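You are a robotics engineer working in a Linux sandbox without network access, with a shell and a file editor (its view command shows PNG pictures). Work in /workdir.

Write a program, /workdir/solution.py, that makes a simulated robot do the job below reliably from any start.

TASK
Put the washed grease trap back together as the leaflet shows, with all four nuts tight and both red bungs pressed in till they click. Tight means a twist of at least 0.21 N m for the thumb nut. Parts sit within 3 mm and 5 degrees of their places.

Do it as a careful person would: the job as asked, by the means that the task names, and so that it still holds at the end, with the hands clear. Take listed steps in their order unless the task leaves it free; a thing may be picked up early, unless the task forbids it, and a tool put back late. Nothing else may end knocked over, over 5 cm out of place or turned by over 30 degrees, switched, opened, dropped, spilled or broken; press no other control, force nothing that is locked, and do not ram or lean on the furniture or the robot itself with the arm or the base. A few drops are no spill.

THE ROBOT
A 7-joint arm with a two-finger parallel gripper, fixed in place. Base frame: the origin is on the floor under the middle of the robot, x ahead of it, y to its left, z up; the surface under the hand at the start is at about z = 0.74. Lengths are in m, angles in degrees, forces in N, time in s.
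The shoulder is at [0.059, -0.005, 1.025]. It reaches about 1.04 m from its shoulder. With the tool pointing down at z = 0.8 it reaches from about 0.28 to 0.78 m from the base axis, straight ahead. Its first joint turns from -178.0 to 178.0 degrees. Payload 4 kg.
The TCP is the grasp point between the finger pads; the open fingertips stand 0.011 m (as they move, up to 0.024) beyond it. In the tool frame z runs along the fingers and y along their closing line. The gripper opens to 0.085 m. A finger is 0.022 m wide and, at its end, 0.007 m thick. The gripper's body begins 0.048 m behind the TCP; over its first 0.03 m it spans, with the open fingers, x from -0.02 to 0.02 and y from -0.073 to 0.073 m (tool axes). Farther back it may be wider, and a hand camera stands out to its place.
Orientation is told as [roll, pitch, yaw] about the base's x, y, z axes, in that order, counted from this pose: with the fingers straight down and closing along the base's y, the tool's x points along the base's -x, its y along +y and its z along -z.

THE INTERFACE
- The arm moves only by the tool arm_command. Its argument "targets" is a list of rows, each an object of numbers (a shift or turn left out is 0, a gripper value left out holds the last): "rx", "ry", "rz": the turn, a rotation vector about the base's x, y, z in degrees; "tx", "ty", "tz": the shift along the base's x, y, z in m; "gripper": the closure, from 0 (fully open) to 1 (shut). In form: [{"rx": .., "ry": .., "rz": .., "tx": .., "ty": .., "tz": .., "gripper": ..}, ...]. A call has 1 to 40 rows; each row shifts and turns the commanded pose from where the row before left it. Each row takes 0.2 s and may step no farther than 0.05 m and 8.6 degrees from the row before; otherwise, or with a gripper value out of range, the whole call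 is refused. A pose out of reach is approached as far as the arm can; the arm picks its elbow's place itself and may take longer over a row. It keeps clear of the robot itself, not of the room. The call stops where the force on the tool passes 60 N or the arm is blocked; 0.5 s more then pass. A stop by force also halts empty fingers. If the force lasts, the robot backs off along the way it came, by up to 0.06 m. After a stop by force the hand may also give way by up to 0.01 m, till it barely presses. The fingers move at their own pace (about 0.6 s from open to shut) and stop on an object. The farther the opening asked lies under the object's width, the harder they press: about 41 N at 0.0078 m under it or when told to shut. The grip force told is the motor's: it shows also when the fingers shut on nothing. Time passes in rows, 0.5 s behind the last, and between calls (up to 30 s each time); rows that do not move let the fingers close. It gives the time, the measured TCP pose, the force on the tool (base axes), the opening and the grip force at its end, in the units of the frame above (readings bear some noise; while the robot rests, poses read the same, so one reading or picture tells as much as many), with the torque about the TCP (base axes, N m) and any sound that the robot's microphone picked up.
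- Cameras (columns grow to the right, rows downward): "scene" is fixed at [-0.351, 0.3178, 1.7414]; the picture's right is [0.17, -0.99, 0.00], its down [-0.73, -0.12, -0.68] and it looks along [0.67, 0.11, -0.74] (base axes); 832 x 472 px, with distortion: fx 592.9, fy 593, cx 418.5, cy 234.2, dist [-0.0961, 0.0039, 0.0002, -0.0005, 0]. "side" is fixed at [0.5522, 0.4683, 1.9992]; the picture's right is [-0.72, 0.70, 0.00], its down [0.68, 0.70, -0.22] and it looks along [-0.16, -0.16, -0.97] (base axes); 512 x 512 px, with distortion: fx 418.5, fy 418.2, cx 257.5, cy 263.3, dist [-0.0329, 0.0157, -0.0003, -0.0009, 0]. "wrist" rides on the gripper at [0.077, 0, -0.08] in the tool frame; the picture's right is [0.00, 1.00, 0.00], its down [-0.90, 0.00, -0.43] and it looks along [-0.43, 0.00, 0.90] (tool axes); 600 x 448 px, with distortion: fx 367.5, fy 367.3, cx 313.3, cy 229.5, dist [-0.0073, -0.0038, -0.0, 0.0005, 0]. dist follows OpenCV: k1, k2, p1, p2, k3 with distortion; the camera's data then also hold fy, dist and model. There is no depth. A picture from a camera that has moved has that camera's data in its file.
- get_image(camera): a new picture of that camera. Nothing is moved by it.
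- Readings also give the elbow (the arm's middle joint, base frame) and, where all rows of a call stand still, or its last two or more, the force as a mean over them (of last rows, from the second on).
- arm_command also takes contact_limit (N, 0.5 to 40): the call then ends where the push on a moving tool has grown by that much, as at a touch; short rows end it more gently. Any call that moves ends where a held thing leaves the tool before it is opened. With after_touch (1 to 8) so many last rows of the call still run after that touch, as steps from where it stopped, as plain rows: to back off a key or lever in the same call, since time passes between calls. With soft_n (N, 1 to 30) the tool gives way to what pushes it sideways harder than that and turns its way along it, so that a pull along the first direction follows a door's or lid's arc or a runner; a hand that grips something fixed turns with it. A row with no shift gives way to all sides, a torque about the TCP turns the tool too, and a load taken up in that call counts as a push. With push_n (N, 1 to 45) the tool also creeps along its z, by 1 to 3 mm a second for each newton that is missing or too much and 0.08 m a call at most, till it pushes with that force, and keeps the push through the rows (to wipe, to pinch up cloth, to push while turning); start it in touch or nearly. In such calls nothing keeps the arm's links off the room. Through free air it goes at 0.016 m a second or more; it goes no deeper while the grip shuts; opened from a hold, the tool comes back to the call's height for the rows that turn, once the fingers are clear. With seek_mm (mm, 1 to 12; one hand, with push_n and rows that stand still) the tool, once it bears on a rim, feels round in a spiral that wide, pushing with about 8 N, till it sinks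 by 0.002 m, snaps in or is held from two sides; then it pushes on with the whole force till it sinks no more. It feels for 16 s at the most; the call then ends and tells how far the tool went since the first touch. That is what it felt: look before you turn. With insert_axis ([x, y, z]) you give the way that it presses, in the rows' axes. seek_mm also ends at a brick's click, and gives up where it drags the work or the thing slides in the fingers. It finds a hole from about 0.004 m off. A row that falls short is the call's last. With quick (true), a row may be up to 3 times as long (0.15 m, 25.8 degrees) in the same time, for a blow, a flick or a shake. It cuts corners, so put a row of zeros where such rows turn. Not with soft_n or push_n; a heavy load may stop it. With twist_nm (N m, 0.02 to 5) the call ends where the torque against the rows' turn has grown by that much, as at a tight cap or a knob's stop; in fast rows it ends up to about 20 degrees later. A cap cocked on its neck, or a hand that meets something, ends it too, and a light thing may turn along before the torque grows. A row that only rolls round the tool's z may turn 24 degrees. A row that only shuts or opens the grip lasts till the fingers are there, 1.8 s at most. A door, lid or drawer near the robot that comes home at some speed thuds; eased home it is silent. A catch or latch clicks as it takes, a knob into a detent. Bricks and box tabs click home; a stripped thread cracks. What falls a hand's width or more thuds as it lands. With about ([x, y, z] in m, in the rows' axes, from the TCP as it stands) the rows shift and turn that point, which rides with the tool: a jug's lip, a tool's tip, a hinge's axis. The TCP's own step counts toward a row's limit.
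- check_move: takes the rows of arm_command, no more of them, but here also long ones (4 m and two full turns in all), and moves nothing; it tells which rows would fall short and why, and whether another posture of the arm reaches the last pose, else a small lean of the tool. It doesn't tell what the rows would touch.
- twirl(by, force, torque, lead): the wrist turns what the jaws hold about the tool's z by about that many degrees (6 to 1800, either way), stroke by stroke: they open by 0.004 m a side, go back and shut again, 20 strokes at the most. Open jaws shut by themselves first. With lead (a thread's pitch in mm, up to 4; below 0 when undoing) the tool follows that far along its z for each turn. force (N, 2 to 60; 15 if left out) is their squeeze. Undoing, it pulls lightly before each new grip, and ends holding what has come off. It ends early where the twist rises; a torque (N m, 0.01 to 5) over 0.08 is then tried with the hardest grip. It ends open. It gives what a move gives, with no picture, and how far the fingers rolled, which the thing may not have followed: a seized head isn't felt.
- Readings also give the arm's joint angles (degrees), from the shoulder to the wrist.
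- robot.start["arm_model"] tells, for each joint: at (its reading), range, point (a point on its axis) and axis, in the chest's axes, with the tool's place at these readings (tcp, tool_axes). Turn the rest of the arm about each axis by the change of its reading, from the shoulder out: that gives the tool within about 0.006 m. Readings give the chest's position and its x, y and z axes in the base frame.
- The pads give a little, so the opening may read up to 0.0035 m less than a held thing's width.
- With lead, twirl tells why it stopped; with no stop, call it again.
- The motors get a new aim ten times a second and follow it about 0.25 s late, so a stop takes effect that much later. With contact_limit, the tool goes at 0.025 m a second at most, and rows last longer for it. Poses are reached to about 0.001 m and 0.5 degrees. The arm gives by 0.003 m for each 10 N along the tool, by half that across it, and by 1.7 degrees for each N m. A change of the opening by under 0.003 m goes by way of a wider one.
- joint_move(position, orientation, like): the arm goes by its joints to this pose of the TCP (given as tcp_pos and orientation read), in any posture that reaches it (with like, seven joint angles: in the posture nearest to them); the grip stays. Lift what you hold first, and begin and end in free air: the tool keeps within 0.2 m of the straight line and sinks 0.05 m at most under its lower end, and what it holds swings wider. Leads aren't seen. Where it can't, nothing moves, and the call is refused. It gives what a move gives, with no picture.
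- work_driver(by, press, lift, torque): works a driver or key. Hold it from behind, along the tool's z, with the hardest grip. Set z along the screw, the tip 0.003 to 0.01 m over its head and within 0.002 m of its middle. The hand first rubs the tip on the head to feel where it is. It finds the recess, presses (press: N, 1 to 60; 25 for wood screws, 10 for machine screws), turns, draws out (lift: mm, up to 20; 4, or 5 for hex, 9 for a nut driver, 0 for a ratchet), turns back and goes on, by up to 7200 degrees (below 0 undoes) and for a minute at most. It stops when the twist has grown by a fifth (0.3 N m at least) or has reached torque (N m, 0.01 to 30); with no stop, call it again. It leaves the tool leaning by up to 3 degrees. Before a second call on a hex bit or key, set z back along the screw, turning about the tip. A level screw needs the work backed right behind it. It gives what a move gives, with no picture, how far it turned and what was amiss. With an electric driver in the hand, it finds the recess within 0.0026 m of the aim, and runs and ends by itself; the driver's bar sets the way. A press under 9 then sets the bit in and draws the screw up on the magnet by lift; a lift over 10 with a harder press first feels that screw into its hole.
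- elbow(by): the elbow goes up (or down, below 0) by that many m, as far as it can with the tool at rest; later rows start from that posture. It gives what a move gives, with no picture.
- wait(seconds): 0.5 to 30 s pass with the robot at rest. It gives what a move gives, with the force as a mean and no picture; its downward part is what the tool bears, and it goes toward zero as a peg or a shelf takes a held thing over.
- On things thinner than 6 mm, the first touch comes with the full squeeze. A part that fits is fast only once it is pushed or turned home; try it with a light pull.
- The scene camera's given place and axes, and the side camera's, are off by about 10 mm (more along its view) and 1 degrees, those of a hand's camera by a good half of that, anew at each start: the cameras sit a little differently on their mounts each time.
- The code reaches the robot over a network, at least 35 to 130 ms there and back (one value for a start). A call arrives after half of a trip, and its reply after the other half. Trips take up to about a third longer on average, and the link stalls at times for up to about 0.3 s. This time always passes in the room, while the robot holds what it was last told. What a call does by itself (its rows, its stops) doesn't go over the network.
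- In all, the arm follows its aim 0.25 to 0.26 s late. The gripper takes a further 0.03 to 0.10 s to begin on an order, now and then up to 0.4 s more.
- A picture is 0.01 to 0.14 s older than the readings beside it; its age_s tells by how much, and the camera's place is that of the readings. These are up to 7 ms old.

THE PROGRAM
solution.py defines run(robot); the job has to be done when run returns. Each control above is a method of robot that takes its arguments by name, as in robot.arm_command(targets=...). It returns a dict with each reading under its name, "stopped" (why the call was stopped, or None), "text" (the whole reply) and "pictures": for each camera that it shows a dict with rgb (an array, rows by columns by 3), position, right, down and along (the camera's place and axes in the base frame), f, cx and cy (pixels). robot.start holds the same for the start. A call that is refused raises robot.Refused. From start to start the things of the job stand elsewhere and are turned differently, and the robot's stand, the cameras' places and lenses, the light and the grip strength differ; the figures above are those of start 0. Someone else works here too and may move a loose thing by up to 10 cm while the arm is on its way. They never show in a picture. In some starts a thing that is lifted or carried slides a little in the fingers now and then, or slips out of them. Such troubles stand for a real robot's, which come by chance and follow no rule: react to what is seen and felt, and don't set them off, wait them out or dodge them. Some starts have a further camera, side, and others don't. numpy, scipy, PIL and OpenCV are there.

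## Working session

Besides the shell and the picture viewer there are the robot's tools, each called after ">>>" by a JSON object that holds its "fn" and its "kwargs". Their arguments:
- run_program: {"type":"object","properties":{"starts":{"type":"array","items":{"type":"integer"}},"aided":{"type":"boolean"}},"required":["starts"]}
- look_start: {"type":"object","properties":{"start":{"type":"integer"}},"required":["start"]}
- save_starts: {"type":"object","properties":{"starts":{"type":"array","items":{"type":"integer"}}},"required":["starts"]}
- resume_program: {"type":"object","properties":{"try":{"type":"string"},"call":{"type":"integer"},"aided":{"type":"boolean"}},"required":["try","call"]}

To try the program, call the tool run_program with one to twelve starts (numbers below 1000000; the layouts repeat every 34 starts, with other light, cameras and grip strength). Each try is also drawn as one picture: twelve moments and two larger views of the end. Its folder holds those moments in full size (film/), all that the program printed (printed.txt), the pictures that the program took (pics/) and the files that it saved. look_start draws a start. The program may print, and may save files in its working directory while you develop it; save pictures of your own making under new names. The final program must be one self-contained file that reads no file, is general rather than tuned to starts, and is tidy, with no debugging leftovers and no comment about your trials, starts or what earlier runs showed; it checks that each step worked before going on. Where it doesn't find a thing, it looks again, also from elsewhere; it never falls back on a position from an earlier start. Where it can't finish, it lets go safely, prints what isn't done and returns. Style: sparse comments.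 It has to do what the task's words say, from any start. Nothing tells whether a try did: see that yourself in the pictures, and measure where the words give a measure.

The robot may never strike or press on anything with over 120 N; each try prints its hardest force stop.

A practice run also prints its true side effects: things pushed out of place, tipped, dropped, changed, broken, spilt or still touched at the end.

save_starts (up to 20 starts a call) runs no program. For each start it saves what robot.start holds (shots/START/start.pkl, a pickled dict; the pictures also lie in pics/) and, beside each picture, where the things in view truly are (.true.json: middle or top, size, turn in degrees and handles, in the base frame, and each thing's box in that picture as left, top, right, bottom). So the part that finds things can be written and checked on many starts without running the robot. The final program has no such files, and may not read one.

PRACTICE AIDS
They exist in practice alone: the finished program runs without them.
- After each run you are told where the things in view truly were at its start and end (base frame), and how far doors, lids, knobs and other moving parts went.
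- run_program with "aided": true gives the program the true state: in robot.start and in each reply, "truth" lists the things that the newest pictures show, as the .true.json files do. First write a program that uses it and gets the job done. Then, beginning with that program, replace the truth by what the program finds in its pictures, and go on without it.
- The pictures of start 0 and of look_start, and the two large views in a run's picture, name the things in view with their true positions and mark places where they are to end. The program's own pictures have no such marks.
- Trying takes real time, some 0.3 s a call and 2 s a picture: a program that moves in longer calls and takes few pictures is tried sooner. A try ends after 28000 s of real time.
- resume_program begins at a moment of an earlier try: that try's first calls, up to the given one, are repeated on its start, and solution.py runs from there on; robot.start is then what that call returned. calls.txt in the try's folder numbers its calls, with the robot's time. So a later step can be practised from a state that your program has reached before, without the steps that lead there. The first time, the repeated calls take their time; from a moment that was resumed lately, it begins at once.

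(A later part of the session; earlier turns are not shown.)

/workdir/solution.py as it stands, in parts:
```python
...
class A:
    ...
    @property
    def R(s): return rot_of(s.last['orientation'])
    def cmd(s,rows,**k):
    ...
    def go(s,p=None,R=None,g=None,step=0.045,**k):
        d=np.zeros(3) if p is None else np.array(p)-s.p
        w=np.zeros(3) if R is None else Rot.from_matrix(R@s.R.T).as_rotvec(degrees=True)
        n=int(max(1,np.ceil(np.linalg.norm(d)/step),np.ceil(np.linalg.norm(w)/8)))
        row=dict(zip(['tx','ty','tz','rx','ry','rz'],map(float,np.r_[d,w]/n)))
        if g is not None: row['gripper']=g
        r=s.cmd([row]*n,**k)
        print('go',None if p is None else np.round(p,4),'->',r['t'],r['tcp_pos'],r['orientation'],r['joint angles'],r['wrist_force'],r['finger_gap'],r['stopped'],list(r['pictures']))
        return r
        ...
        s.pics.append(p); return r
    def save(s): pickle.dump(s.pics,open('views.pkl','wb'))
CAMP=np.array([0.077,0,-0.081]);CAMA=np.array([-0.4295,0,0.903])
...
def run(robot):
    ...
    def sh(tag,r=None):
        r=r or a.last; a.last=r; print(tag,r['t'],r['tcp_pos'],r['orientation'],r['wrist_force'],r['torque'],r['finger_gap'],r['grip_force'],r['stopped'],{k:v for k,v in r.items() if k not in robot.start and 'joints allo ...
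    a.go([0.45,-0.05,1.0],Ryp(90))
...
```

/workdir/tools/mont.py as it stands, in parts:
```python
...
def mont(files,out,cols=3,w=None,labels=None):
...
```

View /workdir/v/a.png

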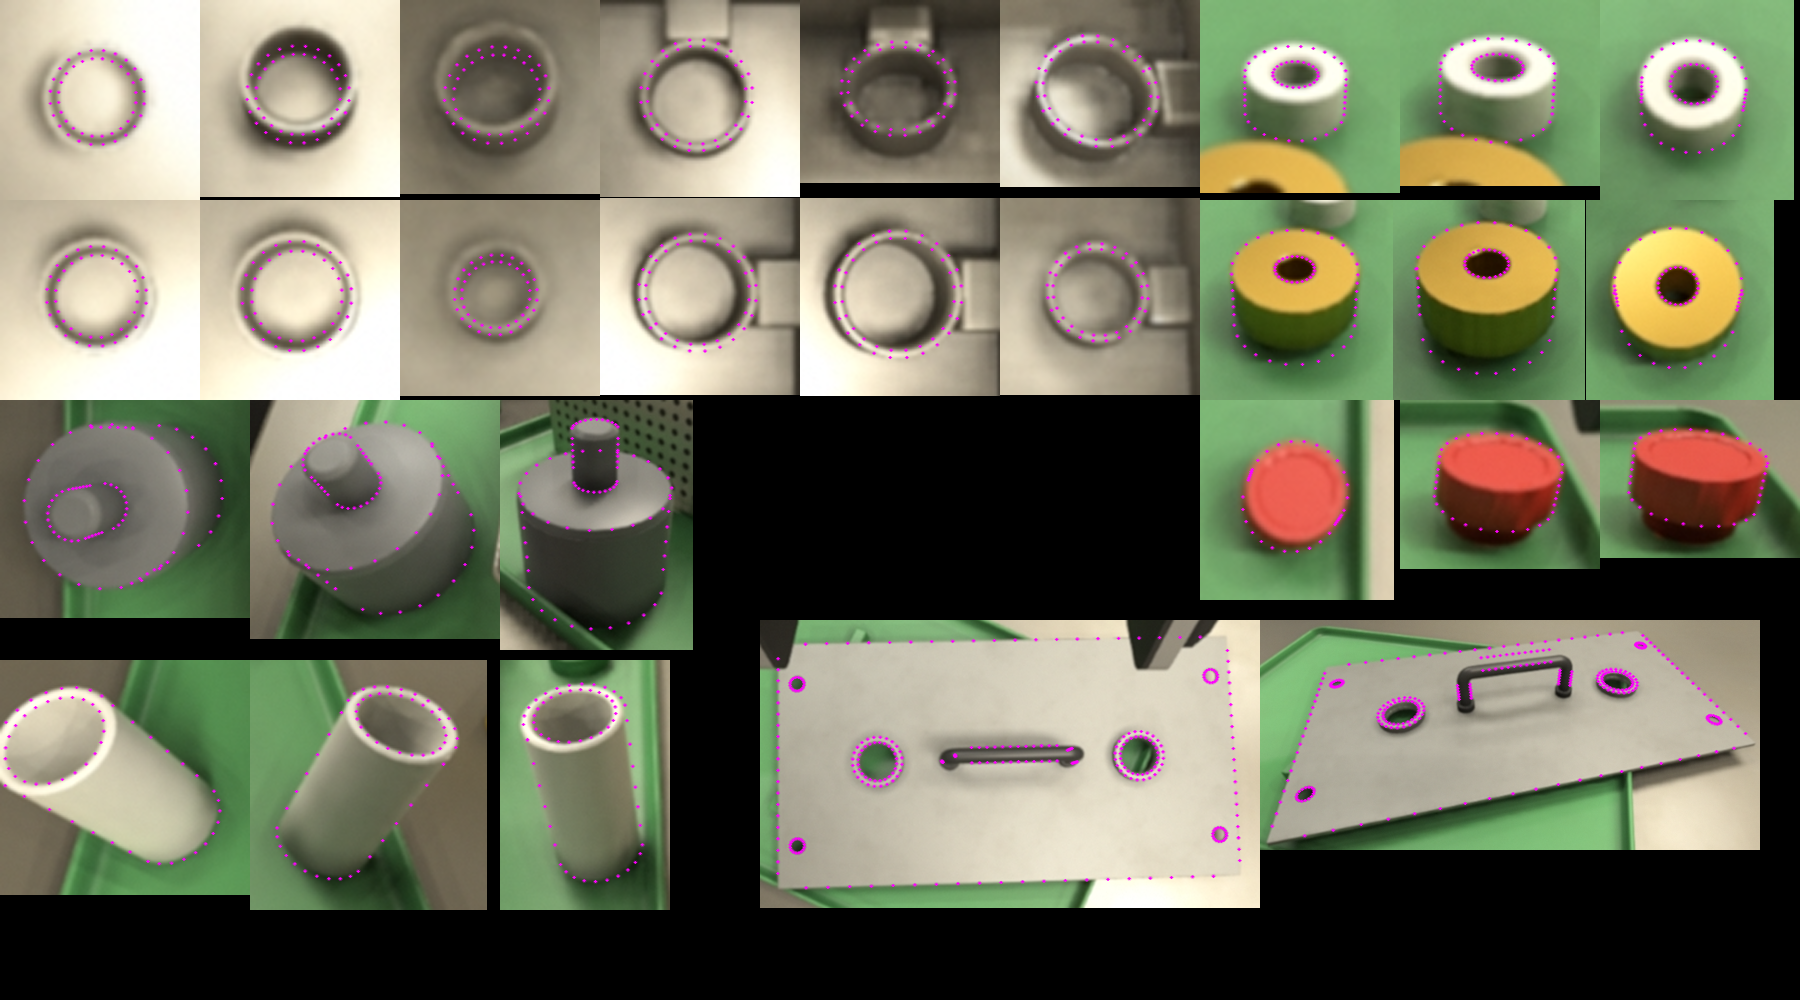

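```bash
cd /workdir
cat > tools/base1.py <<'E'
import numpy as np, pickle, cv2
from scipy.spatial.transform import Rotation as Rot
R0=np.diag([-1.,1.,-1.]);Z=np.array([0,0,1.])
def rot_of(o): return Rot.from_euler('xyz',o,degrees=True).as_matrix()@R0
def ori_of(R): return Rot.from_matrix(R@R0).as_euler('xyz',degrees=True)
def Ryp(yaw,tilt=0): return Rot.from_euler('ZY',[yaw,-tilt],degrees=True).as_matrix()@R0
class A:
    def __init__(s,robot): s.r=robot; s.last=robot.start; s.pics=[]; s.last=robot.wait(seconds=.5); s.aR=s.R
    @property
    def p(s): return np.array(s.last['tcp_pos'])
    @property
    def R(s): return rot_of(s.last['orientation'])
    def sh(s,tag,r):
        s.last=r; known=['t:','tcp_pos','orientation','wrist_force','torque','finger_gap','grip_force','joint','elbow','chest','mean force']
        print(tag,r['t'],r['tcp_pos'],r['orientation'],'F',r.get('mean force',r['wrist_force']),r['torque'],'g',r['finger_gap'],r['grip_force'],[l[:200].replace('the force on the tool changed by as much as was asked','touch').replace("; the commanded pose now lies on the row's line, as far along as the tool got",'') for l in r['text'].split('\n') if not any(l.startswith(k) for k in known)]); return r
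    def cmd(s,rows,tag='cmd',**k): return s.sh(tag,s.r.arm_command(targets=rows,**k))
    def go(s,p=None,R=None,g=None,step=0.045,rest=0,**k):
        d=np.zeros(3) if p is None else np.array(p)-s.p
        w=np.zeros(3) if R is None else Rot.from_matrix(R@s.aR.T).as_rotvec(degrees=True)
        if R is not None: s.aR=R
        n=int(max(1,np.ceil(np.linalg.norm(d)/step),np.ceil(np.linalg.norm(w)/8)))
        row=dict(zip(['tx','ty','tz','rx','ry','rz'],map(float,np.r_[d,w]/n)))
        if g is not None: row['gripper']=1-g/.085
        return s.cmd([row]*n+[{}]*rest,'go %s'%(None if p is None else np.round(p,4)),**k)
    def grip(s,g): return s.cmd([{'gripper':1-g/.085}],'grip %g'%g)
    def pic(s,tag='',cam='wrist'):
        r=s.r.get_image(camera=cam); p=dict(r['pictures'][cam]); p['tcp']=s.last['tcp_pos']; p['ori']=s.last['orientation']; p['gap']=s.last['finger_gap'];p['tag']=tag
        s.pics.append(p); pickle.dump(s.pics,open('views.pkl','wb')); return r
    def pick(s,name,p,R,op,cl=0,H=1.0):
        print('==',name); p=np.array(p)
        s.go([*p[:2],H],R,g=op); s.go(p+Z*.035,rest=1); s.go(p+Z*.008,rest=1,contact_limit=6); s.go(p,rest=1,contact_limit=6); s.grip(cl); s.go(p+Z*.03,step=.01); s.go([*p[:2],H],rest=3); s.pic(name)
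    def over(s,p,R,h,H=1.0):
        p=np.array(p); s.go([*p[:2],H],R); s.go(p+Z*(h+.008),rest=1); s.go(p+Z*(h+.004),rest=1); s.go(p+Z*h,rest=2); s.pic('over')
    def leave(s,g,H=1.0): s.grip(g); s.go([*s.p[:2],H],rest=2); s.pic('left')
TY=66.9
def T(x,y,z):
    c,s=np.cos(np.radians(TY)),np.sin(np.radians(TY)); return np.array([.56218+c*x-s*y,.00106+s*x+c*y,z])
E
cat tools/base1.py > solution.py; cat >> solution.py <<'E'
def run(robot):
    a=A(robot)
    a.go(T(-.142,0,1.0),Ryp(TY),g=0.0); a.go(T(-.142,0,.89)); a.go(T(-.142,0,.87),contact_limit=3); a.go(T(-.142,0,.92))
    a.go(T(-.1435,.055,.91)); a.go(T(-.1435,.055,.89),contact_limit=3); a.go(T(-.1435,.055,1.0))
    a.go(T(-.08,.0,1.0),Ryp(TY+90));a.go(T(-.08,.0,1.0),Ryp(TY+180))
    a.pick('pipe',[.4153,-.4303,.744+.066+.004],Ryp(200),.05)
    a.over(T(.0899,0,.744+.070),Ryp(TY+180),.024); a.go(T(.0899,0,.80),contact_limit=5); a.leave(.045)
    a.pick('cart',[.4733,-.5352,.74+.088+.006],Ryp(180),.05)
    a.over(T(-.0217,0,.744+.094),Ryp(TY+180),.024); a.go(T(-.0217,0,.82),contact_limit=5); a.leave(.04)
    a.pick('bell',[.322,-.3213,.744+.066+.007],Ryp(200),.035)
    a.over(T(.0899,0,.81+.073),Ryp(TY+180),.004); a.go(T(.0899,0,.82),contact_limit=5); a.leave(.03)
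    for n,p,x in [('orange',[.593,-.306],.051),('blue',[.498,-.300],.004),('black',[.545,-.303],-.047)]:
        a.pick(n,[*p,.846+.002],Ryp(86),.03)
        a.over(T(x,0,.858+.104),Ryp(TY+90),.004); a.go(T(x,0,.84),contact_limit=8); a.leave(.02)
    a.pick('basket',[.4149,-.2977,.744+.097+.012],Ryp(86.4),.03)
    a.over(T(-.0895,0,.858+.109),Ryp(TY+90),.004); a.go(T(-.0895,0,.84),contact_limit=8); a.leave(.022)
    a.pick('lid',[.6193,.3633,.7593+.0355+.012],Ryp(194.2),.035)
    a.over(T(0,0,.858+.003+.0475),Ryp(TY+180),.024); a.go(T(0,0,.90),contact_limit=8); a.leave(.03)
    print('.'*2600)
E
```

```text
(no output)
```

>>> {"fn": "run_program", "kwargs": {"starts": [1], "aided": true}}

```text
start 1: the program ran to its end; ended at 214 s after 146 calls; force stops 1, the hardest at 60 N; side effects: none; picture: runs/007_start1/film.png
truly, at the start (base frame, m): grease trap tank middle [0.562, 0.001, 0.808], turned 67.0 degrees; strainer basket middle [0.415, -0.298, 0.794], turned -4.0 degrees; slotted black baffle middle [0.545, -0.303, 0.795], turned -4.0 degrees; blue weir baffle middle [0.498, -0.3, 0.795], turned -4.0 degrees; orange outlet baffle middle [0.593, -0.306, 0.795], turned -4.0 degrees; enzyme cartridge middle [0.473, -0.535, 0.784], turned 94.0 degrees; white standpipe middle [0.415, -0.43, 0.777], turned 71.0 degrees; grey trap bell middle [0.322, -0.321, 0.777], turned -60.0 degrees; grease trap lid middle [0.619, 0.363, 0.777], turned -166.0 degrees; nylon collar middle [0.379, -0.064, 0.748], turned -38.0 degrees; nylon collar middle [0.307, -0.113, 0.748], turned 52.0 degrees; nylon collar middle [0.332, 0.08, 0.748], turned 165.0 degrees; nylon collar middle [0.372, -0.014, 0.748], turned -127.0 degrees; thumb nut middle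 [0.271, -0.042, 0.747], turned 150.0 degrees; thumb nut middle [0.325, 0.038, 0.751], turned 13.0 degrees; thumb nut middle [0.282, 0.22, 0.747], turned -47.0 degrees
truly, at the end (base frame, m): grease trap tank middle [0.562, 0.001, 0.808], turned 67.0 degrees; strainer basket middle [0.528, -0.082, 0.797], turned 67.0 degrees; slotted black baffle middle [0.562, 0.003, 0.855], turned 156.0 degrees; blue weir baffle middle [0.563, 0.005, 0.798], turned 67.0 degrees; orange outlet baffle middle [0.583, 0.047, 0.798], turned 67.0 degrees; enzyme cartridge middle [0.554, -0.018, 0.791], turned 159.0 degrees; white standpipe middle [0.598, 0.084, 0.78], turned 118.0 degrees; grey trap bell middle [0.598, 0.084, 0.812], turned -13.0 degrees; grease trap lid middle [0.563, 0.0, 0.881], turned -113.0 degrees; nylon collar middle [0.379, -0.064, 0.748], turned -38.0 degrees; nylon collar middle [0.307, -0.113, 0.748], turned 52.0 degrees; nylon collar middle [0.332, 0.08, 0.748], turned 165.0 degrees; nylon collar middle [0.372, -0.014, 0.748], turned -127.0 degrees; thumb nut middle [0.271, -0.042, 0.747], turned 150.0 degrees; thumb nut middle [0.325, 0.038, 0.751], turned 13.0 degrees; thumb nut middle [0.282, 0.22, 0.747], turned -47.0 degrees
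................................................................................................................................................................................................................................................................................................................................................................................................................................................................................................................................................................................................................................................................................................................................................................................................................................................................................................................................................................................................................................................................................................................................................................................................................................................................................................................................................................................................................................................................................................................................................................................................................................................................................................................................................................................................................................................................................................................................................................................................................................................................................................................................................................................................................................................................................................................................................................................................................................................................................................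...................................................................................................
```

```bash
cd /workdir; grep -n "==\|stop\|grip\|sound" runs/007_start1/printed.txt | cut -c1-260; echo; awk '/== black/,/== basket/' runs/007_start1/printed.txt | cut -c1-200 | sed -n 5,14p; python3 - <<'E'
import pickle,cv2,sys
sys.path.insert(0,'tools');from mont import mont
V=pickle.load(open('runs/007_start1/views.pkl','rb'))
I=[0,1,4,7,10,13,15,16,17,19,22,23]
mont([V[i]['rgb'][::-1,::-1,::-1].copy() for i in I],'v/a.png',4,460,[f"{i} {V[i]['tag']}" for i in I])
E
```

```text
3:go [ 0.5065 -0.1296  0.87  ] 6.2 [0.5059, -0.1291, 0.8809] [-0.1, 0.1, 66.9] F [0.7, 0.9, 1.0] [0.01, 0.02, 0.01] g 0.0 17.2 ['stopped in row 1: touch']
6:go [ 0.4553 -0.1094  0.89  ] 9.4 [0.4561, -0.1092, 0.9003] [-0.1, 0.1, 66.9] F [0.6, 0.1, 0.2] [-0.03, -0.01, 0.03] g 0.0 21.5 ['stopped in row 1: touch']
10:== pipe
15:grip 0 25.0 [0.4158, -0.4302, 0.8142] [-0.1, -0.1, -160.1] F [0.02, 0.13, -0.19] [0.0, 0.01, -0.03] g 0.0317 27.1 []
22:go [0.5975 0.0838 0.8   ] 37.5 [0.5978, 0.084, 0.817] [0.1, 0.0, -113.3] F [-0.4, 0.3, 1.3] [-0.01, 0.01, 0.0] g 0.0317 27.2 ['stopped in row 1: touch']
23:grip 0.045 38.5 [0.5979, 0.084, 0.8169] [0.1, 0.0, -113.3] F [-0.16, 0.06, 0.16] [0.03, -0.01, -0.03] g 0.0453 0.1 []
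25:== cart
27:go [ 0.4733 -0.5352  0.869 ] 46.3 [0.4734, -0.5351, 0.914] [2.2, -0.1, 179.9] F [-0.1, -0.3, -1.4] [-0.02, -0.05, 0.02] g 0.0504 0.0 ['stops so far: 1, the hardest at 60 N', 'stopped in row 4: the force on the tool passed its limit at 60 N (the readings are
28:go [ 0.4733 -0.5352  0.842 ] 50.0 [0.4742, -0.5339, 0.844] [1.8, 0.0, 180.0] F [-0.3, -0.8, -0.6] [-0.01, 0.02, 0.0] g 0.0504 0.1 ['stops so far: 1, the hardest at 60 N']
29:go [ 0.4733 -0.5352  0.834 ] 51.3 [0.473, -0.5348, 0.8362] [1.8, 0.0, 180.0] F [-0.2, -0.7, 0.0] [0.0, -0.01, 0.01] g 0.0504 0.0 ['stops so far: 1, the hardest at 60 N', 'stopped in row 2: touch']
30:grip 0 52.5 [0.473, -0.5348, 0.8361] [1.8, 0.0, 180.0] F [0.21, -0.23, 0.38] [-0.01, 0.02, -0.03] g 0.0252 26.7 ['stops so far: 1, the hardest at 60 N']
31:go [ 0.4733 -0.5352  0.864 ] 53.8 [0.473, -0.5354, 0.8642] [1.8, 0.0, 180.0] F [-0.3, 0.0, -0.2] [0.01, -0.01, 0.03] g 0.0252 26.6 ['stops so far: 1, the hardest at 60 N']
32:go [ 0.4733 -0.5352  1.    ] 55.8 [0.4734, -0.5352, 0.9997] [1.8, 0.0, 180.0] F [-0.3, -0.06, 0.35] [0.0, 0.01, 0.03] g 0.0252 26.6 ['stops so far: 1, the hardest at 60 N']
33:go [ 0.5537 -0.0189  1.    ] 59.1 [0.5537, -0.0179, 1.0004] [1.8, 0.1, -113.1] F [0.4, -0.2, 0.2] [0.03, 0.03, 0.02] g 0.0252 27.3 ['stops so far: 1, the hardest at 60 N']
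34:go [ 0.5537 -0.0189  0.87  ] 60.6 [0.553, -0.0204, 0.8683] [1.6, 0.2, -113.1] F [-0.7, 0.0, -0.8] [0.01, 0.0, -0.01] g 0.0252 26.7 ['stops so far: 1, the hardest at 60 N']
35:go [ 0.5537 -0.0189  0.866 ] 61.6 [0.5531, -0.0189, 0.8659] [1.6, 0.2, -113.1] F [0.7, -0.3, -0.9] [-0.01, 0.01, -0.01] g 0.0252 26.5 ['stops so far: 1, the hardest at 60 N']
36:go [ 0.5537 -0.0189  0.862 ] 62.8 [0.5546, -0.019, 0.8625] [1.6, 0.2, -113.1] F [-0.26, -0.23, -0.47] [-0.02, -0.02, 0.0] g 0.0252 26.6 ['stops so far: 1, the hardest at 60 N']
37:go [ 0.5537 -0.0189  0.82  ] 64.2 [0.5542, -0.0188, 0.8581] [1.5, 0.2, -113.1] F [-0.4, 0.1, -0.1] [0.0, 0.0, 0.01] g 0.0252 27.0 ['stops so far: 1, the hardest at 60 N', 'stopped in row 1: touch']
38:grip 0.04 65.2 [0.5542, -0.0187, 0.8582] [1.9, -0.1, -113.1] F [-0.24, -0.06, 0.19] [-0.02, 0.01, 0.0] g 0.0397 0.1 ['stops so far: 1, the hardest at 60 N']
39:go [ 0.5542 -0.0187  1.    ] 67.0 [0.5549, -0.0178, 1.0013] [2.0, 0.0, -113.1] F [-0.4, -0.05, 0.99] [-0.02, 0.0, -0.03] g 0.0397 0.0 ['stops so far: 1, the hardest at 60 N']
40:== bell
41:go [ 0.322  -0.3213  1.    ] 69.8 [0.3219, -0.3219, 1.0002] [1.9, -0.1, -160.2] F [0.0, 0.2, 0.3] [-0.02, -0.04, 0.03] g 0.0347 0.0 ['stops so far: 1, the hardest at 60 N']
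42:go [ 0.322  -0.3213  0.852 ] 71.5 [0.3218, -0.3211, 0.8516] [1.9, -0.1, -160.1] F [0.3, 1.0, 0.5] [0.01, 0.02, -0.02] g 0.0347 0.1 ['stops so far: 1, the hardest at 60 N']
43:go [ 0.322  -0.3213  0.825 ] 73.4 [0.3223, -0.3216, 0.826] [1.9, -0.1, -160.1] F [0.6, -0.3, -0.4] [-0.01, 0.01, 0.02] g 0.0347 0.1 ['stops so far: 1, the hardest at 60 N']
44:go [ 0.322  -0.3213  0.817 ] 74.5 [0.3219, -0.3213, 0.8169] [1.9, -0.1, -160.1] F [-0.3, -0.4, -0.2] [-0.03, 0.0, 0.0] g 0.0347 0.0 ['stops so far: 1, the hardest at 60 N']
45:grip 0 75.6 [0.3219, -0.3213, 0.8171] [1.9, -0.1, -160.1] F [-0.28, 0.09, 0.4] [0.06, 0.01, 0.01] g 0.0161 26.7 ['stops so far: 1, the hardest at 60 N']
46:go [ 0.322  -0.3213  0.847 ] 76.8 [0.3222, -0.3215, 0.8471] [1.9, -0.1, -160.1] F [0.7, -0.3, -0.9] [0.05, 0.05, 0.02] g 0.0161 27.0 ['stops so far: 1, the hardest at 60 N']
47:go [ 0.322  -0.3213  1.    ] 78.8 [0.3225, -0.3207, 0.9997] [1.9, -0.1, -160.1] F [-0.32, 0.06, 0.04] [0.03, 0.05, 0.0] g 0.0161 27.1 ['stops so far: 1, the hardest at 60 N']
48:go [0.5975 0.0838 1.    ] 81.8 [0.5971, 0.0846, 0.9994] [1.7, -0.1, -113.3] F [0.0, 0.0, -0.2] [-0.04, 0.0, 0.0] g 0.0161 27.3 ['stops so far: 1, the hardest at 60 N']
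49:go [0.5975 0.0838 0.895 ] 83.2 [0.5978, 0.0837, 0.8951] [1.7, 0.0, -113.2] F [-0.2, -0.1, -0.3] [0.03, 0.0, -0.05] g 0.0155 26.8 ['stops so far: 1, the hardest at 60 N']
50:go [0.5975 0.0838 0.891 ] 84.2 [0.5974, 0.0836, 0.8908] [1.7, -0.1, -113.2] F [0.5, 0.4, 0.6] [-0.01, 0.01, 0.01] g 0.0155 26.7 ['stops so far: 1, the hardest at 60 N']
51:go [0.5975 0.0838 0.887 ] 85.4 [0.5974, 0.0835, 0.8874] [1.7, 0.0, -113.2] F [-0.09, 0.0, -0.71] [-0.04, 0.02, 0.01] g 0.0155 26.5 ['stops so far: 1, the hardest at 60 N']
52:go [0.5975 0.0838 0.82  ] 88.0 [0.5973, 0.0843, 0.8521] [1.7, 0.0, -113.2] F [-0.7, -1.0, 0.3] [0.0, 0.01, -0.02] g 0.0155 26.7 ['stops so far: 1, the hardest at 60 N', 'stopped in row 2: touch']
53:grip 0.03 89.1 [0.5973, 0.0843, 0.8521] [1.7, 0.0, -113.2] F [-0.04, -0.12, 0.05] [0.0, 0.01, 0.04] g 0.0298 0.1 ['stops so far: 1, the hardest at 60 N']
54:go [0.5973 0.0843 1.    ] 90.9 [0.5968, 0.0836, 0.9994] [1.7, 0.0, -113.2] F [-0.16, -0.06, 1.1] [-0.05, 0.01, 0.02] g 0.0298 0.0 ['stops so far: 1, the hardest at 60 N']
55:== orange
56:go [ 0.593 -0.306  1.   ] 95.8 [0.5931, -0.3058, 1.0001] [1.9, -0.4, 86.2] F [0.0, -0.3, 0.6] [-0.01, 0.01, 0.02] g 0.0298 0.0 ['stops so far: 1, the hardest at 60 N']
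57:go [ 0.593 -0.306  0.883] 97.3 [0.5936, -0.3075, 0.8817] [1.7, 0.0, 86.2] F [0.7, -0.4, 0.8] [0.03, 0.05, -0.01] g 0.0298 0.3 ['stops so far: 1, the hardest at 60 N']
58:go [ 0.593 -0.306  0.856] 99.1 [0.592, -0.306, 0.8565] [1.7, 0.0, 86.2] F [-0.1, 0.0, 0.2] [0.01, -0.01, 0.06] g 0.0298 0.0 ['stops so far: 1, the hardest at 60 N']
59:go [ 0.593 -0.306  0.848] 100.3 [0.5935, -0.3055, 0.8479] [1.7, 0.0, 86.2] F [0.8, -0.3, 0.0] [-0.02, 0.05, 0.05] g 0.0298 0.0 ['stops so far: 1, the hardest at 60 N']
60:grip 0 101.5 [0.5935, -0.3055, 0.8479] [1.6, 0.0, 86.2] F [0.31, 0.04, -0.1] [-0.02, -0.06, -0.01] g 0.0039 22.8 ['stops so far: 1, the hardest at 60 N']
61:go [ 0.593 -0.306  0.878] 102.9 [0.5928, -0.3058, 0.8781] [1.7, 0.0, 86.2] F [0.3, -0.7, -0.9] [0.0, -0.01, 0.01] g 0.0039 23.3 ['stops so far: 1, the hardest at 60 N']
62:go [ 0.593 -0.306  1.   ] 104.8 [0.5936, -0.3061, 0.9992] [1.7, 0.0, 86.2] F [-0.23, -0.03, 0.67] [0.01, -0.04, -0.01] g 0.0039 23.4 ['stops so far: 1, the hardest at 60 N']
63:go [0.5822 0.048  1.    ] 108.1 [0.5822, 0.0476, 1.0013] [1.9, 0.0, 156.9] F [-1.2, 0.2, -0.1] [0.02, -0.01, -0.03] g 0.0039 23.1 ['stops so far: 1, the hardest at 60 N']
64:go [0.5822 0.048  0.974 ] 109.8 [0.5819, 0.0484, 0.9738] [1.9, 0.0, 156.9] F [-0.5, -0.6, 0.0] [0.01, -0.02, 0.02] g 0.0039 23.1 ['stops so far: 1, the hardest at 60 N']
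65:go [0.5822 0.048  0.97  ] 110.9 [0.5826, 0.0474, 0.9697] [1.9, 0.0, 156.9] F [0.2, -0.1, -0.5] [-0.01, -0.03, -0.01] g 0.0039 23.1 ['stops so far: 1, the hardest at 60 N']
66:go [0.5822 0.048  0.966 ] 112.1 [0.5819, 0.048, 0.9666] [1.9, 0.0, 156.9] F [0.24, -0.03, -0.76] [0.04, 0.01, -0.01] g 0.0039 23.0 ['stops so far: 1, the hardest at 60 N']
67:go [0.5822 0.048  0.84  ] 118.0 [0.582, 0.0476, 0.8508] [1.4, 0.1, 156.9] F [0.6, -0.5, 1.1] [0.14, -0.07, 0.03] g 0.0039 22.7 ['stops so far: 1, the hardest at 60 N', 'stopped in row 3: touch']
68:grip 0.02 119.0 [0.583, 0.0484, 0.8508] [1.8, -0.2, 156.9] F [-0.08, -0.11, -0.13] [-0.01, 0.0, 0.02] g 0.02 0.1 ['stops so far: 1, the hardest at 60 N']
69:go [0.583  0.0484 1.    ] 120.8 [0.5821, 0.0483, 1.0006] [1.8, -0.2, 156.9] F [-0.19, 0.31, 0.97] [-0.02, 0.04, 0.02] g 0.02 0.1 ['stops so far: 1, the hardest at 60 N']
70:== blue
71:go [ 0.498 -0.3    1.   ] 123.4 [0.4992, -0.301, 1.0006] [1.8, -0.2, 85.9] F [-0.6, -0.9, -0.2] [0.0, -0.02, -0.01] g 0.0299 0.1 ['stops so far: 1, the hardest at 60 N']
72:go [ 0.498 -0.3    0.883] 124.8 [0.4982, -0.2985, 0.8822] [1.9, -0.1, 86.0] F [0.1, -0.8, -0.9] [-0.01, -0.01, 0.0] g 0.0299 0.0 ['stops so far: 1, the hardest at 60 N']
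73:go [ 0.498 -0.3    0.856] 126.7 [0.4972, -0.3003, 0.8564] [1.9, -0.1, 86.0] F [-0.1, 0.4, 1.2] [-0.01, 0.0, -0.02] g 0.0299 0.0 ['stops so far: 1, the hardest at 60 N']
74:go [ 0.498 -0.3    0.848] 127.8 [0.4981, -0.2993, 0.8473] [1.9, -0.1, 86.0] F [0.7, -0.6, -0.5] [0.04, 0.02, 0.02] g 0.0299 0.0 ['stops so far: 1, the hardest at 60 N']
75:grip 0 129.1 [0.4989, -0.3, 0.8475] [1.6, 0.0, 86.1] F [1.01, -0.33, -0.08] [-0.02, -0.14, 0.05] g 0.004 23.5 ['stops so far: 1, the hardest at 60 N']
76:go [ 0.498 -0.3    0.878] 130.5 [0.4972, -0.3008, 0.878] [1.9, -0.1, 86.0] F [0.6, 0.6, -0.3] [0.0, 0.03, -0.01] g 0.004 22.7 ['stops so far: 1, the hardest at 60 N']
77:go [ 0.498 -0.3    1.   ] 132.3 [0.4973, -0.2997, 0.9997] [1.9, -0.1, 86.0] F [-0.26, 0.35, 0.35] [-0.01, 0.0, -0.02] g 0.004 23.4 ['stops so far: 1, the hardest at 60 N']
78:go [0.5637 0.0047 1.    ] 134.9 [0.5651, 0.0044, 0.9994] [1.8, 0.2, 157.1] F [0.0, 0.3, -1.2] [0.01, 0.01, 0.0] g 0.004 22.7 ['stops so far: 1, the hardest at 60 N']
79:go [0.5637 0.0047 0.974 ] 135.9 [0.5638, 0.005, 0.974] [1.7, 0.0, 157.0] F [-0.2, 0.7, -0.7] [0.03, -0.01, -0.02] g 0.004 23.4 ['stops so far: 1, the hardest at 60 N']
80:go [0.5637 0.0047 0.97  ] 136.9 [0.5631, 0.0047, 0.9703] [1.7, 0.0, 157.0] F [-0.9, -0.5, 0.1] [0.02, 0.0, -0.01] g 0.004 22.7 ['stops so far: 1, the hardest at 60 N']
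81:go [0.5637 0.0047 0.966 ] 138.1 [0.5632, 0.0046, 0.9658] [1.7, 0.0, 157.0] F [-0.15, -0.23, -0.4] [0.0, -0.06, -0.02] g 0.004 22.5 ['stops so far: 1, the hardest at 60 N']
82:go [0.5637 0.0047 0.84  ] 140.4 [0.5642, 0.0052, 0.9434] [1.7, 0.1, 157.0] F [0.2, 0.5, -0.2] [-0.01, -0.01, 0.03] g 0.004 22.7 ['stops so far: 1, the hardest at 60 N', 'stopped in row 1: touch']
83:grip 0.02 141.4 [0.5642, 0.0052, 0.9434] [1.7, 0.1, 157.0] F [0.32, -0.07, 0.16] [0.01, 0.01, 0.03] g 0.0201 0.1 ['stops so far: 1, the hardest at 60 N']
84:go [0.5642 0.0052 1.    ] 142.8 [0.5636, 0.0049, 0.9996] [1.7, 0.1, 157.0] F [-0.23, -0.08, 0.41] [-0.03, 0.03, 0.01] g 0.0201 0.1 ['stops so far: 1, the hardest at 60 N']
85:== black
86:go [ 0.545 -0.303  1.   ] 145.4 [0.5446, -0.3033, 0.9999] [1.7, -0.4, 85.9] F [1.0, 0.4, -0.1] [0.02, -0.03, -0.03] g 0.0302 0.1 ['stops so far: 1, the hardest at 60 N']
87:go [ 0.545 -0.303  0.883] 146.8 [0.5443, -0.3032, 0.884] [1.8, -0.1, 86.1] F [0.2, -0.6, -0.4] [0.01, -0.02, 0.0] g 0.0302 0.2 ['stops so far: 1, the hardest at 60 N']
88:go [ 0.545 -0.303  0.856] 148.8 [0.545, -0.3026, 0.855] [1.7, -0.1, 86.1] F [-0.4, 0.4, 0.0] [0.02, 0.01, 0.02] g 0.0302 0.1 ['stops so far: 1, the hardest at 60 N']
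89:go [ 0.545 -0.303  0.848] 149.9 [0.5452, -0.3027, 0.8487] [1.8, -0.1, 86.1] F [0.3, -0.5, 0.5] [-0.03, 0.01, -0.01] g 0.0302 0.0 ['stops so far: 1, the hardest at 60 N']
90:grip 0 150.9 [0.5457, -0.3028, 0.8489] [1.5, -0.1, 86.2] F [0.44, -0.06, -0.08] [-0.05, -0.13, 0.04] g 0.0038 23.5 ['stops so far: 1, the hardest at 60 N']
91:go [ 0.545 -0.303  0.878] 152.1 [0.5444, -0.3035, 0.8768] [1.8, -0.1, 86.1] F [-0.4, -0.3, 0.0] [0.0, 0.02, 0.0] g 0.0038 23.4 ['stops so far: 1, the hardest at 60 N']
92:go [ 0.545 -0.303  1.   ] 153.9 [0.5451, -0.303, 0.999] [1.7, -0.1, 86.1] F [-0.01, 0.3, 0.31] [0.0, 0.02, 0.02] g 0.0038 23.5 ['stops so far: 1, the hardest at 60 N']
93:go [ 0.5437 -0.0422  1.    ] 156.5 [0.5435, -0.0423, 1.0012] [1.9, -0.1, 156.9] F [-0.1, -1.4, -0.3] [0.05, -0.03, 0.01] g 0.0038 23.4 ['stops so far: 1, the hardest at 60 N']
94:go [ 0.5437 -0.0422  0.974 ] 157.5 [0.5439, -0.0424, 0.9742] [1.8, -0.1, 156.8] F [-0.1, 0.8, -1.3] [-0.03, 0.02, -0.01] g 0.0038 23.1 ['stops so far: 1, the hardest at 60 N']
95:go [ 0.5437 -0.0422  0.97  ] 158.5 [0.5432, -0.0416, 0.9695] [1.8, -0.2, 156.8] F [0.1, 0.0, -0.3] [0.02, 0.02, 0.02] g 0.0038 23.2 ['stops so far: 1, the hardest at 60 N']
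96:go [ 0.5437 -0.0422  0.966 ] 159.8 [0.5441, -0.0427, 0.966] [1.8, -0.1, 156.8] F [-0.02, -0.33, -0.7] [0.02, -0.01, -0.05] g 0.0038 22.5 ['stops so far: 1, the hardest at 60 N']
97:go [ 0.5437 -0.0422  0.84  ] 161.9 [0.5443, -0.0426, 0.9449] [1.8, -0.1, 156.8] F [-1.0, -0.1, 0.4] [0.0, 0.0, -0.02] g 0.0038 23.1 ['stops so far: 1, the hardest at 60 N', 'stopped in row 1: touch']
98:grip 0.02 163.0 [0.5443, -0.0427, 0.9448] [1.8, -0.1, 156.8] F [-0.36, 0.08, 0.06] [0.02, 0.0, 0.0] g 0.02 0.1 ['stops so far: 1, the hardest at 60 N']
99:go [ 0.5443 -0.0427  1.    ] 164.4 [0.5439, -0.0428, 1.0003] [1.8, -0.1, 156.8] F [-0.14, 0.13, 0.56] [0.01, -0.01, 0.01] g 0.02 0.0 ['stops so far: 1, the hardest at 60 N']
100:== basket
101:go [ 0.4149 -0.2977  1.    ] 167.0 [0.4155, -0.2973, 0.9998] [1.7, -0.4, 86.2] F [-0.5, 0.2, -0.1] [-0.04, -0.04, 0.01] g 0.03 0.1 ['stops so far: 1, the hardest at 60 N']
102:go [ 0.4149 -0.2977  0.888 ] 168.4 [0.4156, -0.2986, 0.8875] [1.8, -0.2, 86.4] F [-0.3, -0.5, 1.2] [0.0, -0.01, 0.04] g 0.03 0.0 ['stops so far: 1, the hardest at 60 N']
103:go [ 0.4149 -0.2977  0.861 ] 170.3 [0.4142, -0.2972, 0.8607] [1.8, -0.2, 86.4] F [0.4, -0.4, -0.4] [-0.01, 0.0, -0.01] g 0.03 0.1 ['stops so far: 1, the hardest at 60 N']
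104:go [ 0.4149 -0.2977  0.853 ] 171.4 [0.415, -0.2968, 0.8531] [1.8, -0.2, 86.4] F [0.5, 0.3, 0.5] [-0.04, 0.01, -0.03] g 0.03 0.1 ['stops so far: 1, the hardest at 60 N']
105:grip 0 172.6 [0.4155, -0.2972, 0.8532] [1.7, -0.2, 86.4] F [-0.16, -0.32, 0.05] [-0.02, -0.02, -0.01] g 0.0057 25.4 ['stops so far: 1, the hardest at 60 N']
106:go [ 0.4149 -0.2977  0.883 ] 173.8 [0.4145, -0.2979, 0.8834] [1.8, -0.2, 86.4] F [0.5, 0.0, -2.6] [0.01, -0.01, -0.01] g 0.0057 25.5 ['stops so far: 1, the hardest at 60 N']
107:go [ 0.4149 -0.2977  1.    ] 175.7 [0.4139, -0.2972, 1.0001] [1.8, -0.2, 86.4] F [0.16, 0.21, -1.4] [0.01, 0.04, -0.02] g 0.0057 25.4 ['stops so far: 1, the hardest at 60 N']
108:go [ 0.5271 -0.0813  1.    ] 178.2 [0.5286, -0.0805, 0.9993] [2.0, 0.0, 156.9] F [-0.5, -0.5, -1.8] [0.04, -0.01, 0.01] g 0.0057 25.5 ['stops so far: 1, the hardest at 60 N']
109:go [ 0.5271 -0.0813  0.979 ] 179.3 [0.5271, -0.0812, 0.9791] [1.8, 0.0, 156.8] F [-0.6, 0.6, -2.9] [0.01, -0.02, 0.0] g 0.0057 25.6 ['stops so far: 1, the hardest at 60 N']
110:go [ 0.5271 -0.0813  0.975 ] 180.3 [0.5273, -0.0815, 0.9752] [1.8, 0.0, 156.8] F [-0.2, -1.1, -2.9] [0.01, 0.0, 0.0] g 0.0057 25.6 ['stops so far: 1, the hardest at 60 N']
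111:go [ 0.5271 -0.0813  0.971 ] 181.5 [0.5263, -0.0814, 0.9714] [1.8, 0.0, 156.8] F [0.09, -0.43, -2.13] [0.01, -0.02, 0.01] g 0.0057 25.7 ['stops so far: 1, the hardest at 60 N']
112:go [ 0.5271 -0.0813  0.84  ] 187.3 [0.5276, -0.0817, 0.8562] [1.8, 0.0, 156.8] F [-0.3, 0.3, -1.1] [-0.03, 0.0, 0.01] g 0.0057 25.4 ['stops so far: 1, the hardest at 60 N', 'stopped in row 3: touch']
113:grip 0.022 188.3 [0.5277, -0.0818, 0.8564] [1.8, 0.0, 156.8] F [0.06, 0.08, -0.5] [-0.02, -0.03, -0.01] g 0.0224 0.2 ['stops so far: 1, the hardest at 60 N']
114:go [ 0.5277 -0.0818  1.    ] 190.2 [0.5268, -0.0823, 1.0004] [1.8, 0.0, 156.8] F [-0.37, 0.33, 0.97] [0.01, 0.02, 0.01] g 0.0224 0.0 ['stops so far: 1, the hardest at 60 N']
115:== lid
116:go [0.6193 0.3633 1.    ] 193.3 [0.6183, 0.3646, 0.9998] [1.9, 0.1, -165.8] F [-0.4, -0.1, 0.3] [0.03, -0.01, 0.04] g 0.0349 0.0 ['stops so far: 1, the hardest at 60 N']
117:go [0.6193 0.3633 0.8418] 195.0 [0.6213, 0.3616, 0.8422] [1.8, 0.0, -165.8] F [-0.3, 0.2, -1.1] [0.03, 0.01, -0.03] g 0.0349 0.1 ['stops so far: 1, the hardest at 60 N']
118:go [0.6193 0.3633 0.8148] 196.9 [0.6183, 0.3645, 0.8151] [1.8, 0.0, -165.8] F [0.6, 0.7, -0.4] [-0.03, 0.0, 0.01] g 0.0349 0.1 ['stops so far: 1, the hardest at 60 N']
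119:go [0.6193 0.3633 0.8068] 198.1 [0.6198, 0.3632, 0.806] [1.8, 0.0, -165.8] F [-0.6, 1.6, 0.2] [-0.01, 0.03, 0.01] g 0.0349 0.0 ['stops so far: 1, the hardest at 60 N']
120:grip 0 199.1 [0.6197, 0.3634, 0.8061] [1.8, 0.1, -165.8] F [0.0, 0.24, 0.06] [-0.06, 0.18, -0.01] g 0.0093 27.0 ['stops so far: 1, the hardest at 60 N']
121:go [0.6193 0.3633 0.8368] 200.5 [0.6193, 0.3629, 0.8372] [1.8, 0.1, -165.8] F [-0.3, 0.5, -4.5] [0.02, 0.0, 0.01] g 0.0093 27.0 ['stops so far: 1, the hardest at 60 N']
122:go [0.6193 0.3633 1.    ] 202.6 [0.6193, 0.3638, 1.0014] [1.8, 0.1, -165.8] F [-0.14, -0.12, -3.52] [-0.01, 0.0, 0.03] g 0.0093 26.6 ['stops so far: 1, the hardest at 60 N']
123:go [0.5622 0.0011 1.    ] 205.4 [0.5629, 0.0015, 0.9985] [1.8, 0.1, -112.9] F [0.2, -0.3, -3.5] [-0.1, 0.0, -0.03] g 0.0093 26.6 ['stops so far: 1, the hardest at 60 N']
124:go [0.5622 0.0011 0.9405] 206.6 [0.5626, 0.0013, 0.94] [1.8, -0.1, -113.1] F [-0.3, 0.1, -4.5] [-0.01, 0.0, 0.02] g 0.0093 26.8 ['stops so far: 1, the hardest at 60 N']
125:go [0.5622 0.0011 0.9365] 207.6 [0.5623, 0.0004, 0.9362] [1.8, -0.1, -113.1] F [0.5, -0.5, -3.4] [0.0, 0.0, 0.0] g 0.0093 27.4 ['stops so far: 1, the hardest at 60 N']
126:go [0.5622 0.0011 0.9325] 208.8 [0.5616, 0.0014, 0.9327] [1.8, -0.1, -113.1] F [0.13, -0.15, -4.01] [-0.01, -0.02, -0.02] g 0.0093 26.4 ['stops so far: 1, the hardest at 60 N']
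127:go [0.5622 0.0011 0.9   ] 211.0 [0.5626, 0.0004, 0.9099] [1.8, 0.0, -113.2] F [0.5, -0.4, -3.1] [0.13, -0.09, 0.01] g 0.0093 26.6 ['stops so far: 1, the hardest at 60 N', 'stopped in row 1: touch']
128:grip 0.03 212.1 [0.5626, 0.0012, 0.9095] [1.8, 0.0, -113.2] F [-0.13, -0.05, -0.56] [0.02, 0.03, -0.01] g 0.0303 0.1 ['stops so far: 1, the hardest at 60 N']
129:go [0.5626 0.0012 1.    ] 213.7 [0.5623, 0.0006, 1.0001] [1.8, 0.0, -113.2] F [-0.32, -0.01, 0.76] [0.0, 0.01, -0.01] g 0.0303 0.0 ['stops so far: 1, the hardest at 60 N']

go [ 0.545 -0.303  0.848] 149.9 [0.5452, -0.3027, 0.8487] [1.8, -0.1, 86.1] F [0.3, -0.5, 0.5] [-0.03, 0.01, -0.01] g 0.0302 0.0 ['stops so far: 1, the hardest at 60 N']
grip 0 150.9 [0.5457, -0.3028, 0.8489] [1.5, -0.1, 86.2] F [0.44, -0.06, -0.08] [-0.05, -0.13, 0.04] g 0.0038 23.5 ['stops so far: 1, the hardest at 60 N']
go [ 0.545 -0.303  0.878] 152.1 [0.5444, -0.3035, 0.8768] [1.8, -0.1, 86.1] F [-0.4, -0.3, 0.0] [0.0, 0.02, 0.0] g 0.0038 23.4 ['stops so far: 1, the hardest at 60 N']
go [ 0.545 -0.303  1.   ] 153.9 [0.5451, -0.303, 0.999] [1.7, -0.1, 86.1] F [-0.01, 0.3, 0.31] [0.0, 0.02, 0.02] g 0.0038 23.5 ['stops so far: 1, the hardest at 60 N']
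go [ 0.5437 -0.0422  1.    ] 156.5 [0.5435, -0.0423, 1.0012] [1.9, -0.1, 156.9] F [-0.1, -1.4, -0.3] [0.05, -0.03, 0.01] g 0.0038 23.4 ['stops so far: 1, the hardest at 60 N']
go [ 0.5437 -0.0422  0.974 ] 157.5 [0.5439, -0.0424, 0.9742] [1.8, -0.1, 156.8] F [-0.1, 0.8, -1.3] [-0.03, 0.02, -0.01] g 0.0038 23.1 ['stops so far: 1, the hardest at 60 N']
go [ 0.5437 -0.0422  0.97  ] 158.5 [0.5432, -0.0416, 0.9695] [1.8, -0.2, 156.8] F [0.1, 0.0, -0.3] [0.02, 0.02, 0.02] g 0.0038 23.2 ['stops so far: 1, the hardest at 60 N']
go [ 0.5437 -0.0422  0.966 ] 159.8 [0.5441, -0.0427, 0.966] [1.8, -0.1, 156.8] F [-0.02, -0.33, -0.7] [0.02, -0.01, -0.05] g 0.0038 22.5 ['stops so far: 1, the hardest at 60 N']
go [ 0.5437 -0.0422  0.84  ] 161.9 [0.5443, -0.0426, 0.9449] [1.8, -0.1, 156.8] F [-1.0, -0.1, 0.4] [0.0, 0.0, -0.02] g 0.0038 23.1 ['stops so far: 1, the hardest at 60 N', 'stopped in row 1: touch']
grip 0.02 163.0 [0.5443, -0.0427, 0.9448] [1.8, -0.1, 156.8] F [-0.36, 0.08, 0.06] [0.02, 0.0, 0.0] g 0.02 0.1 ['stops so far: 1, the hardest at 60 N']
```

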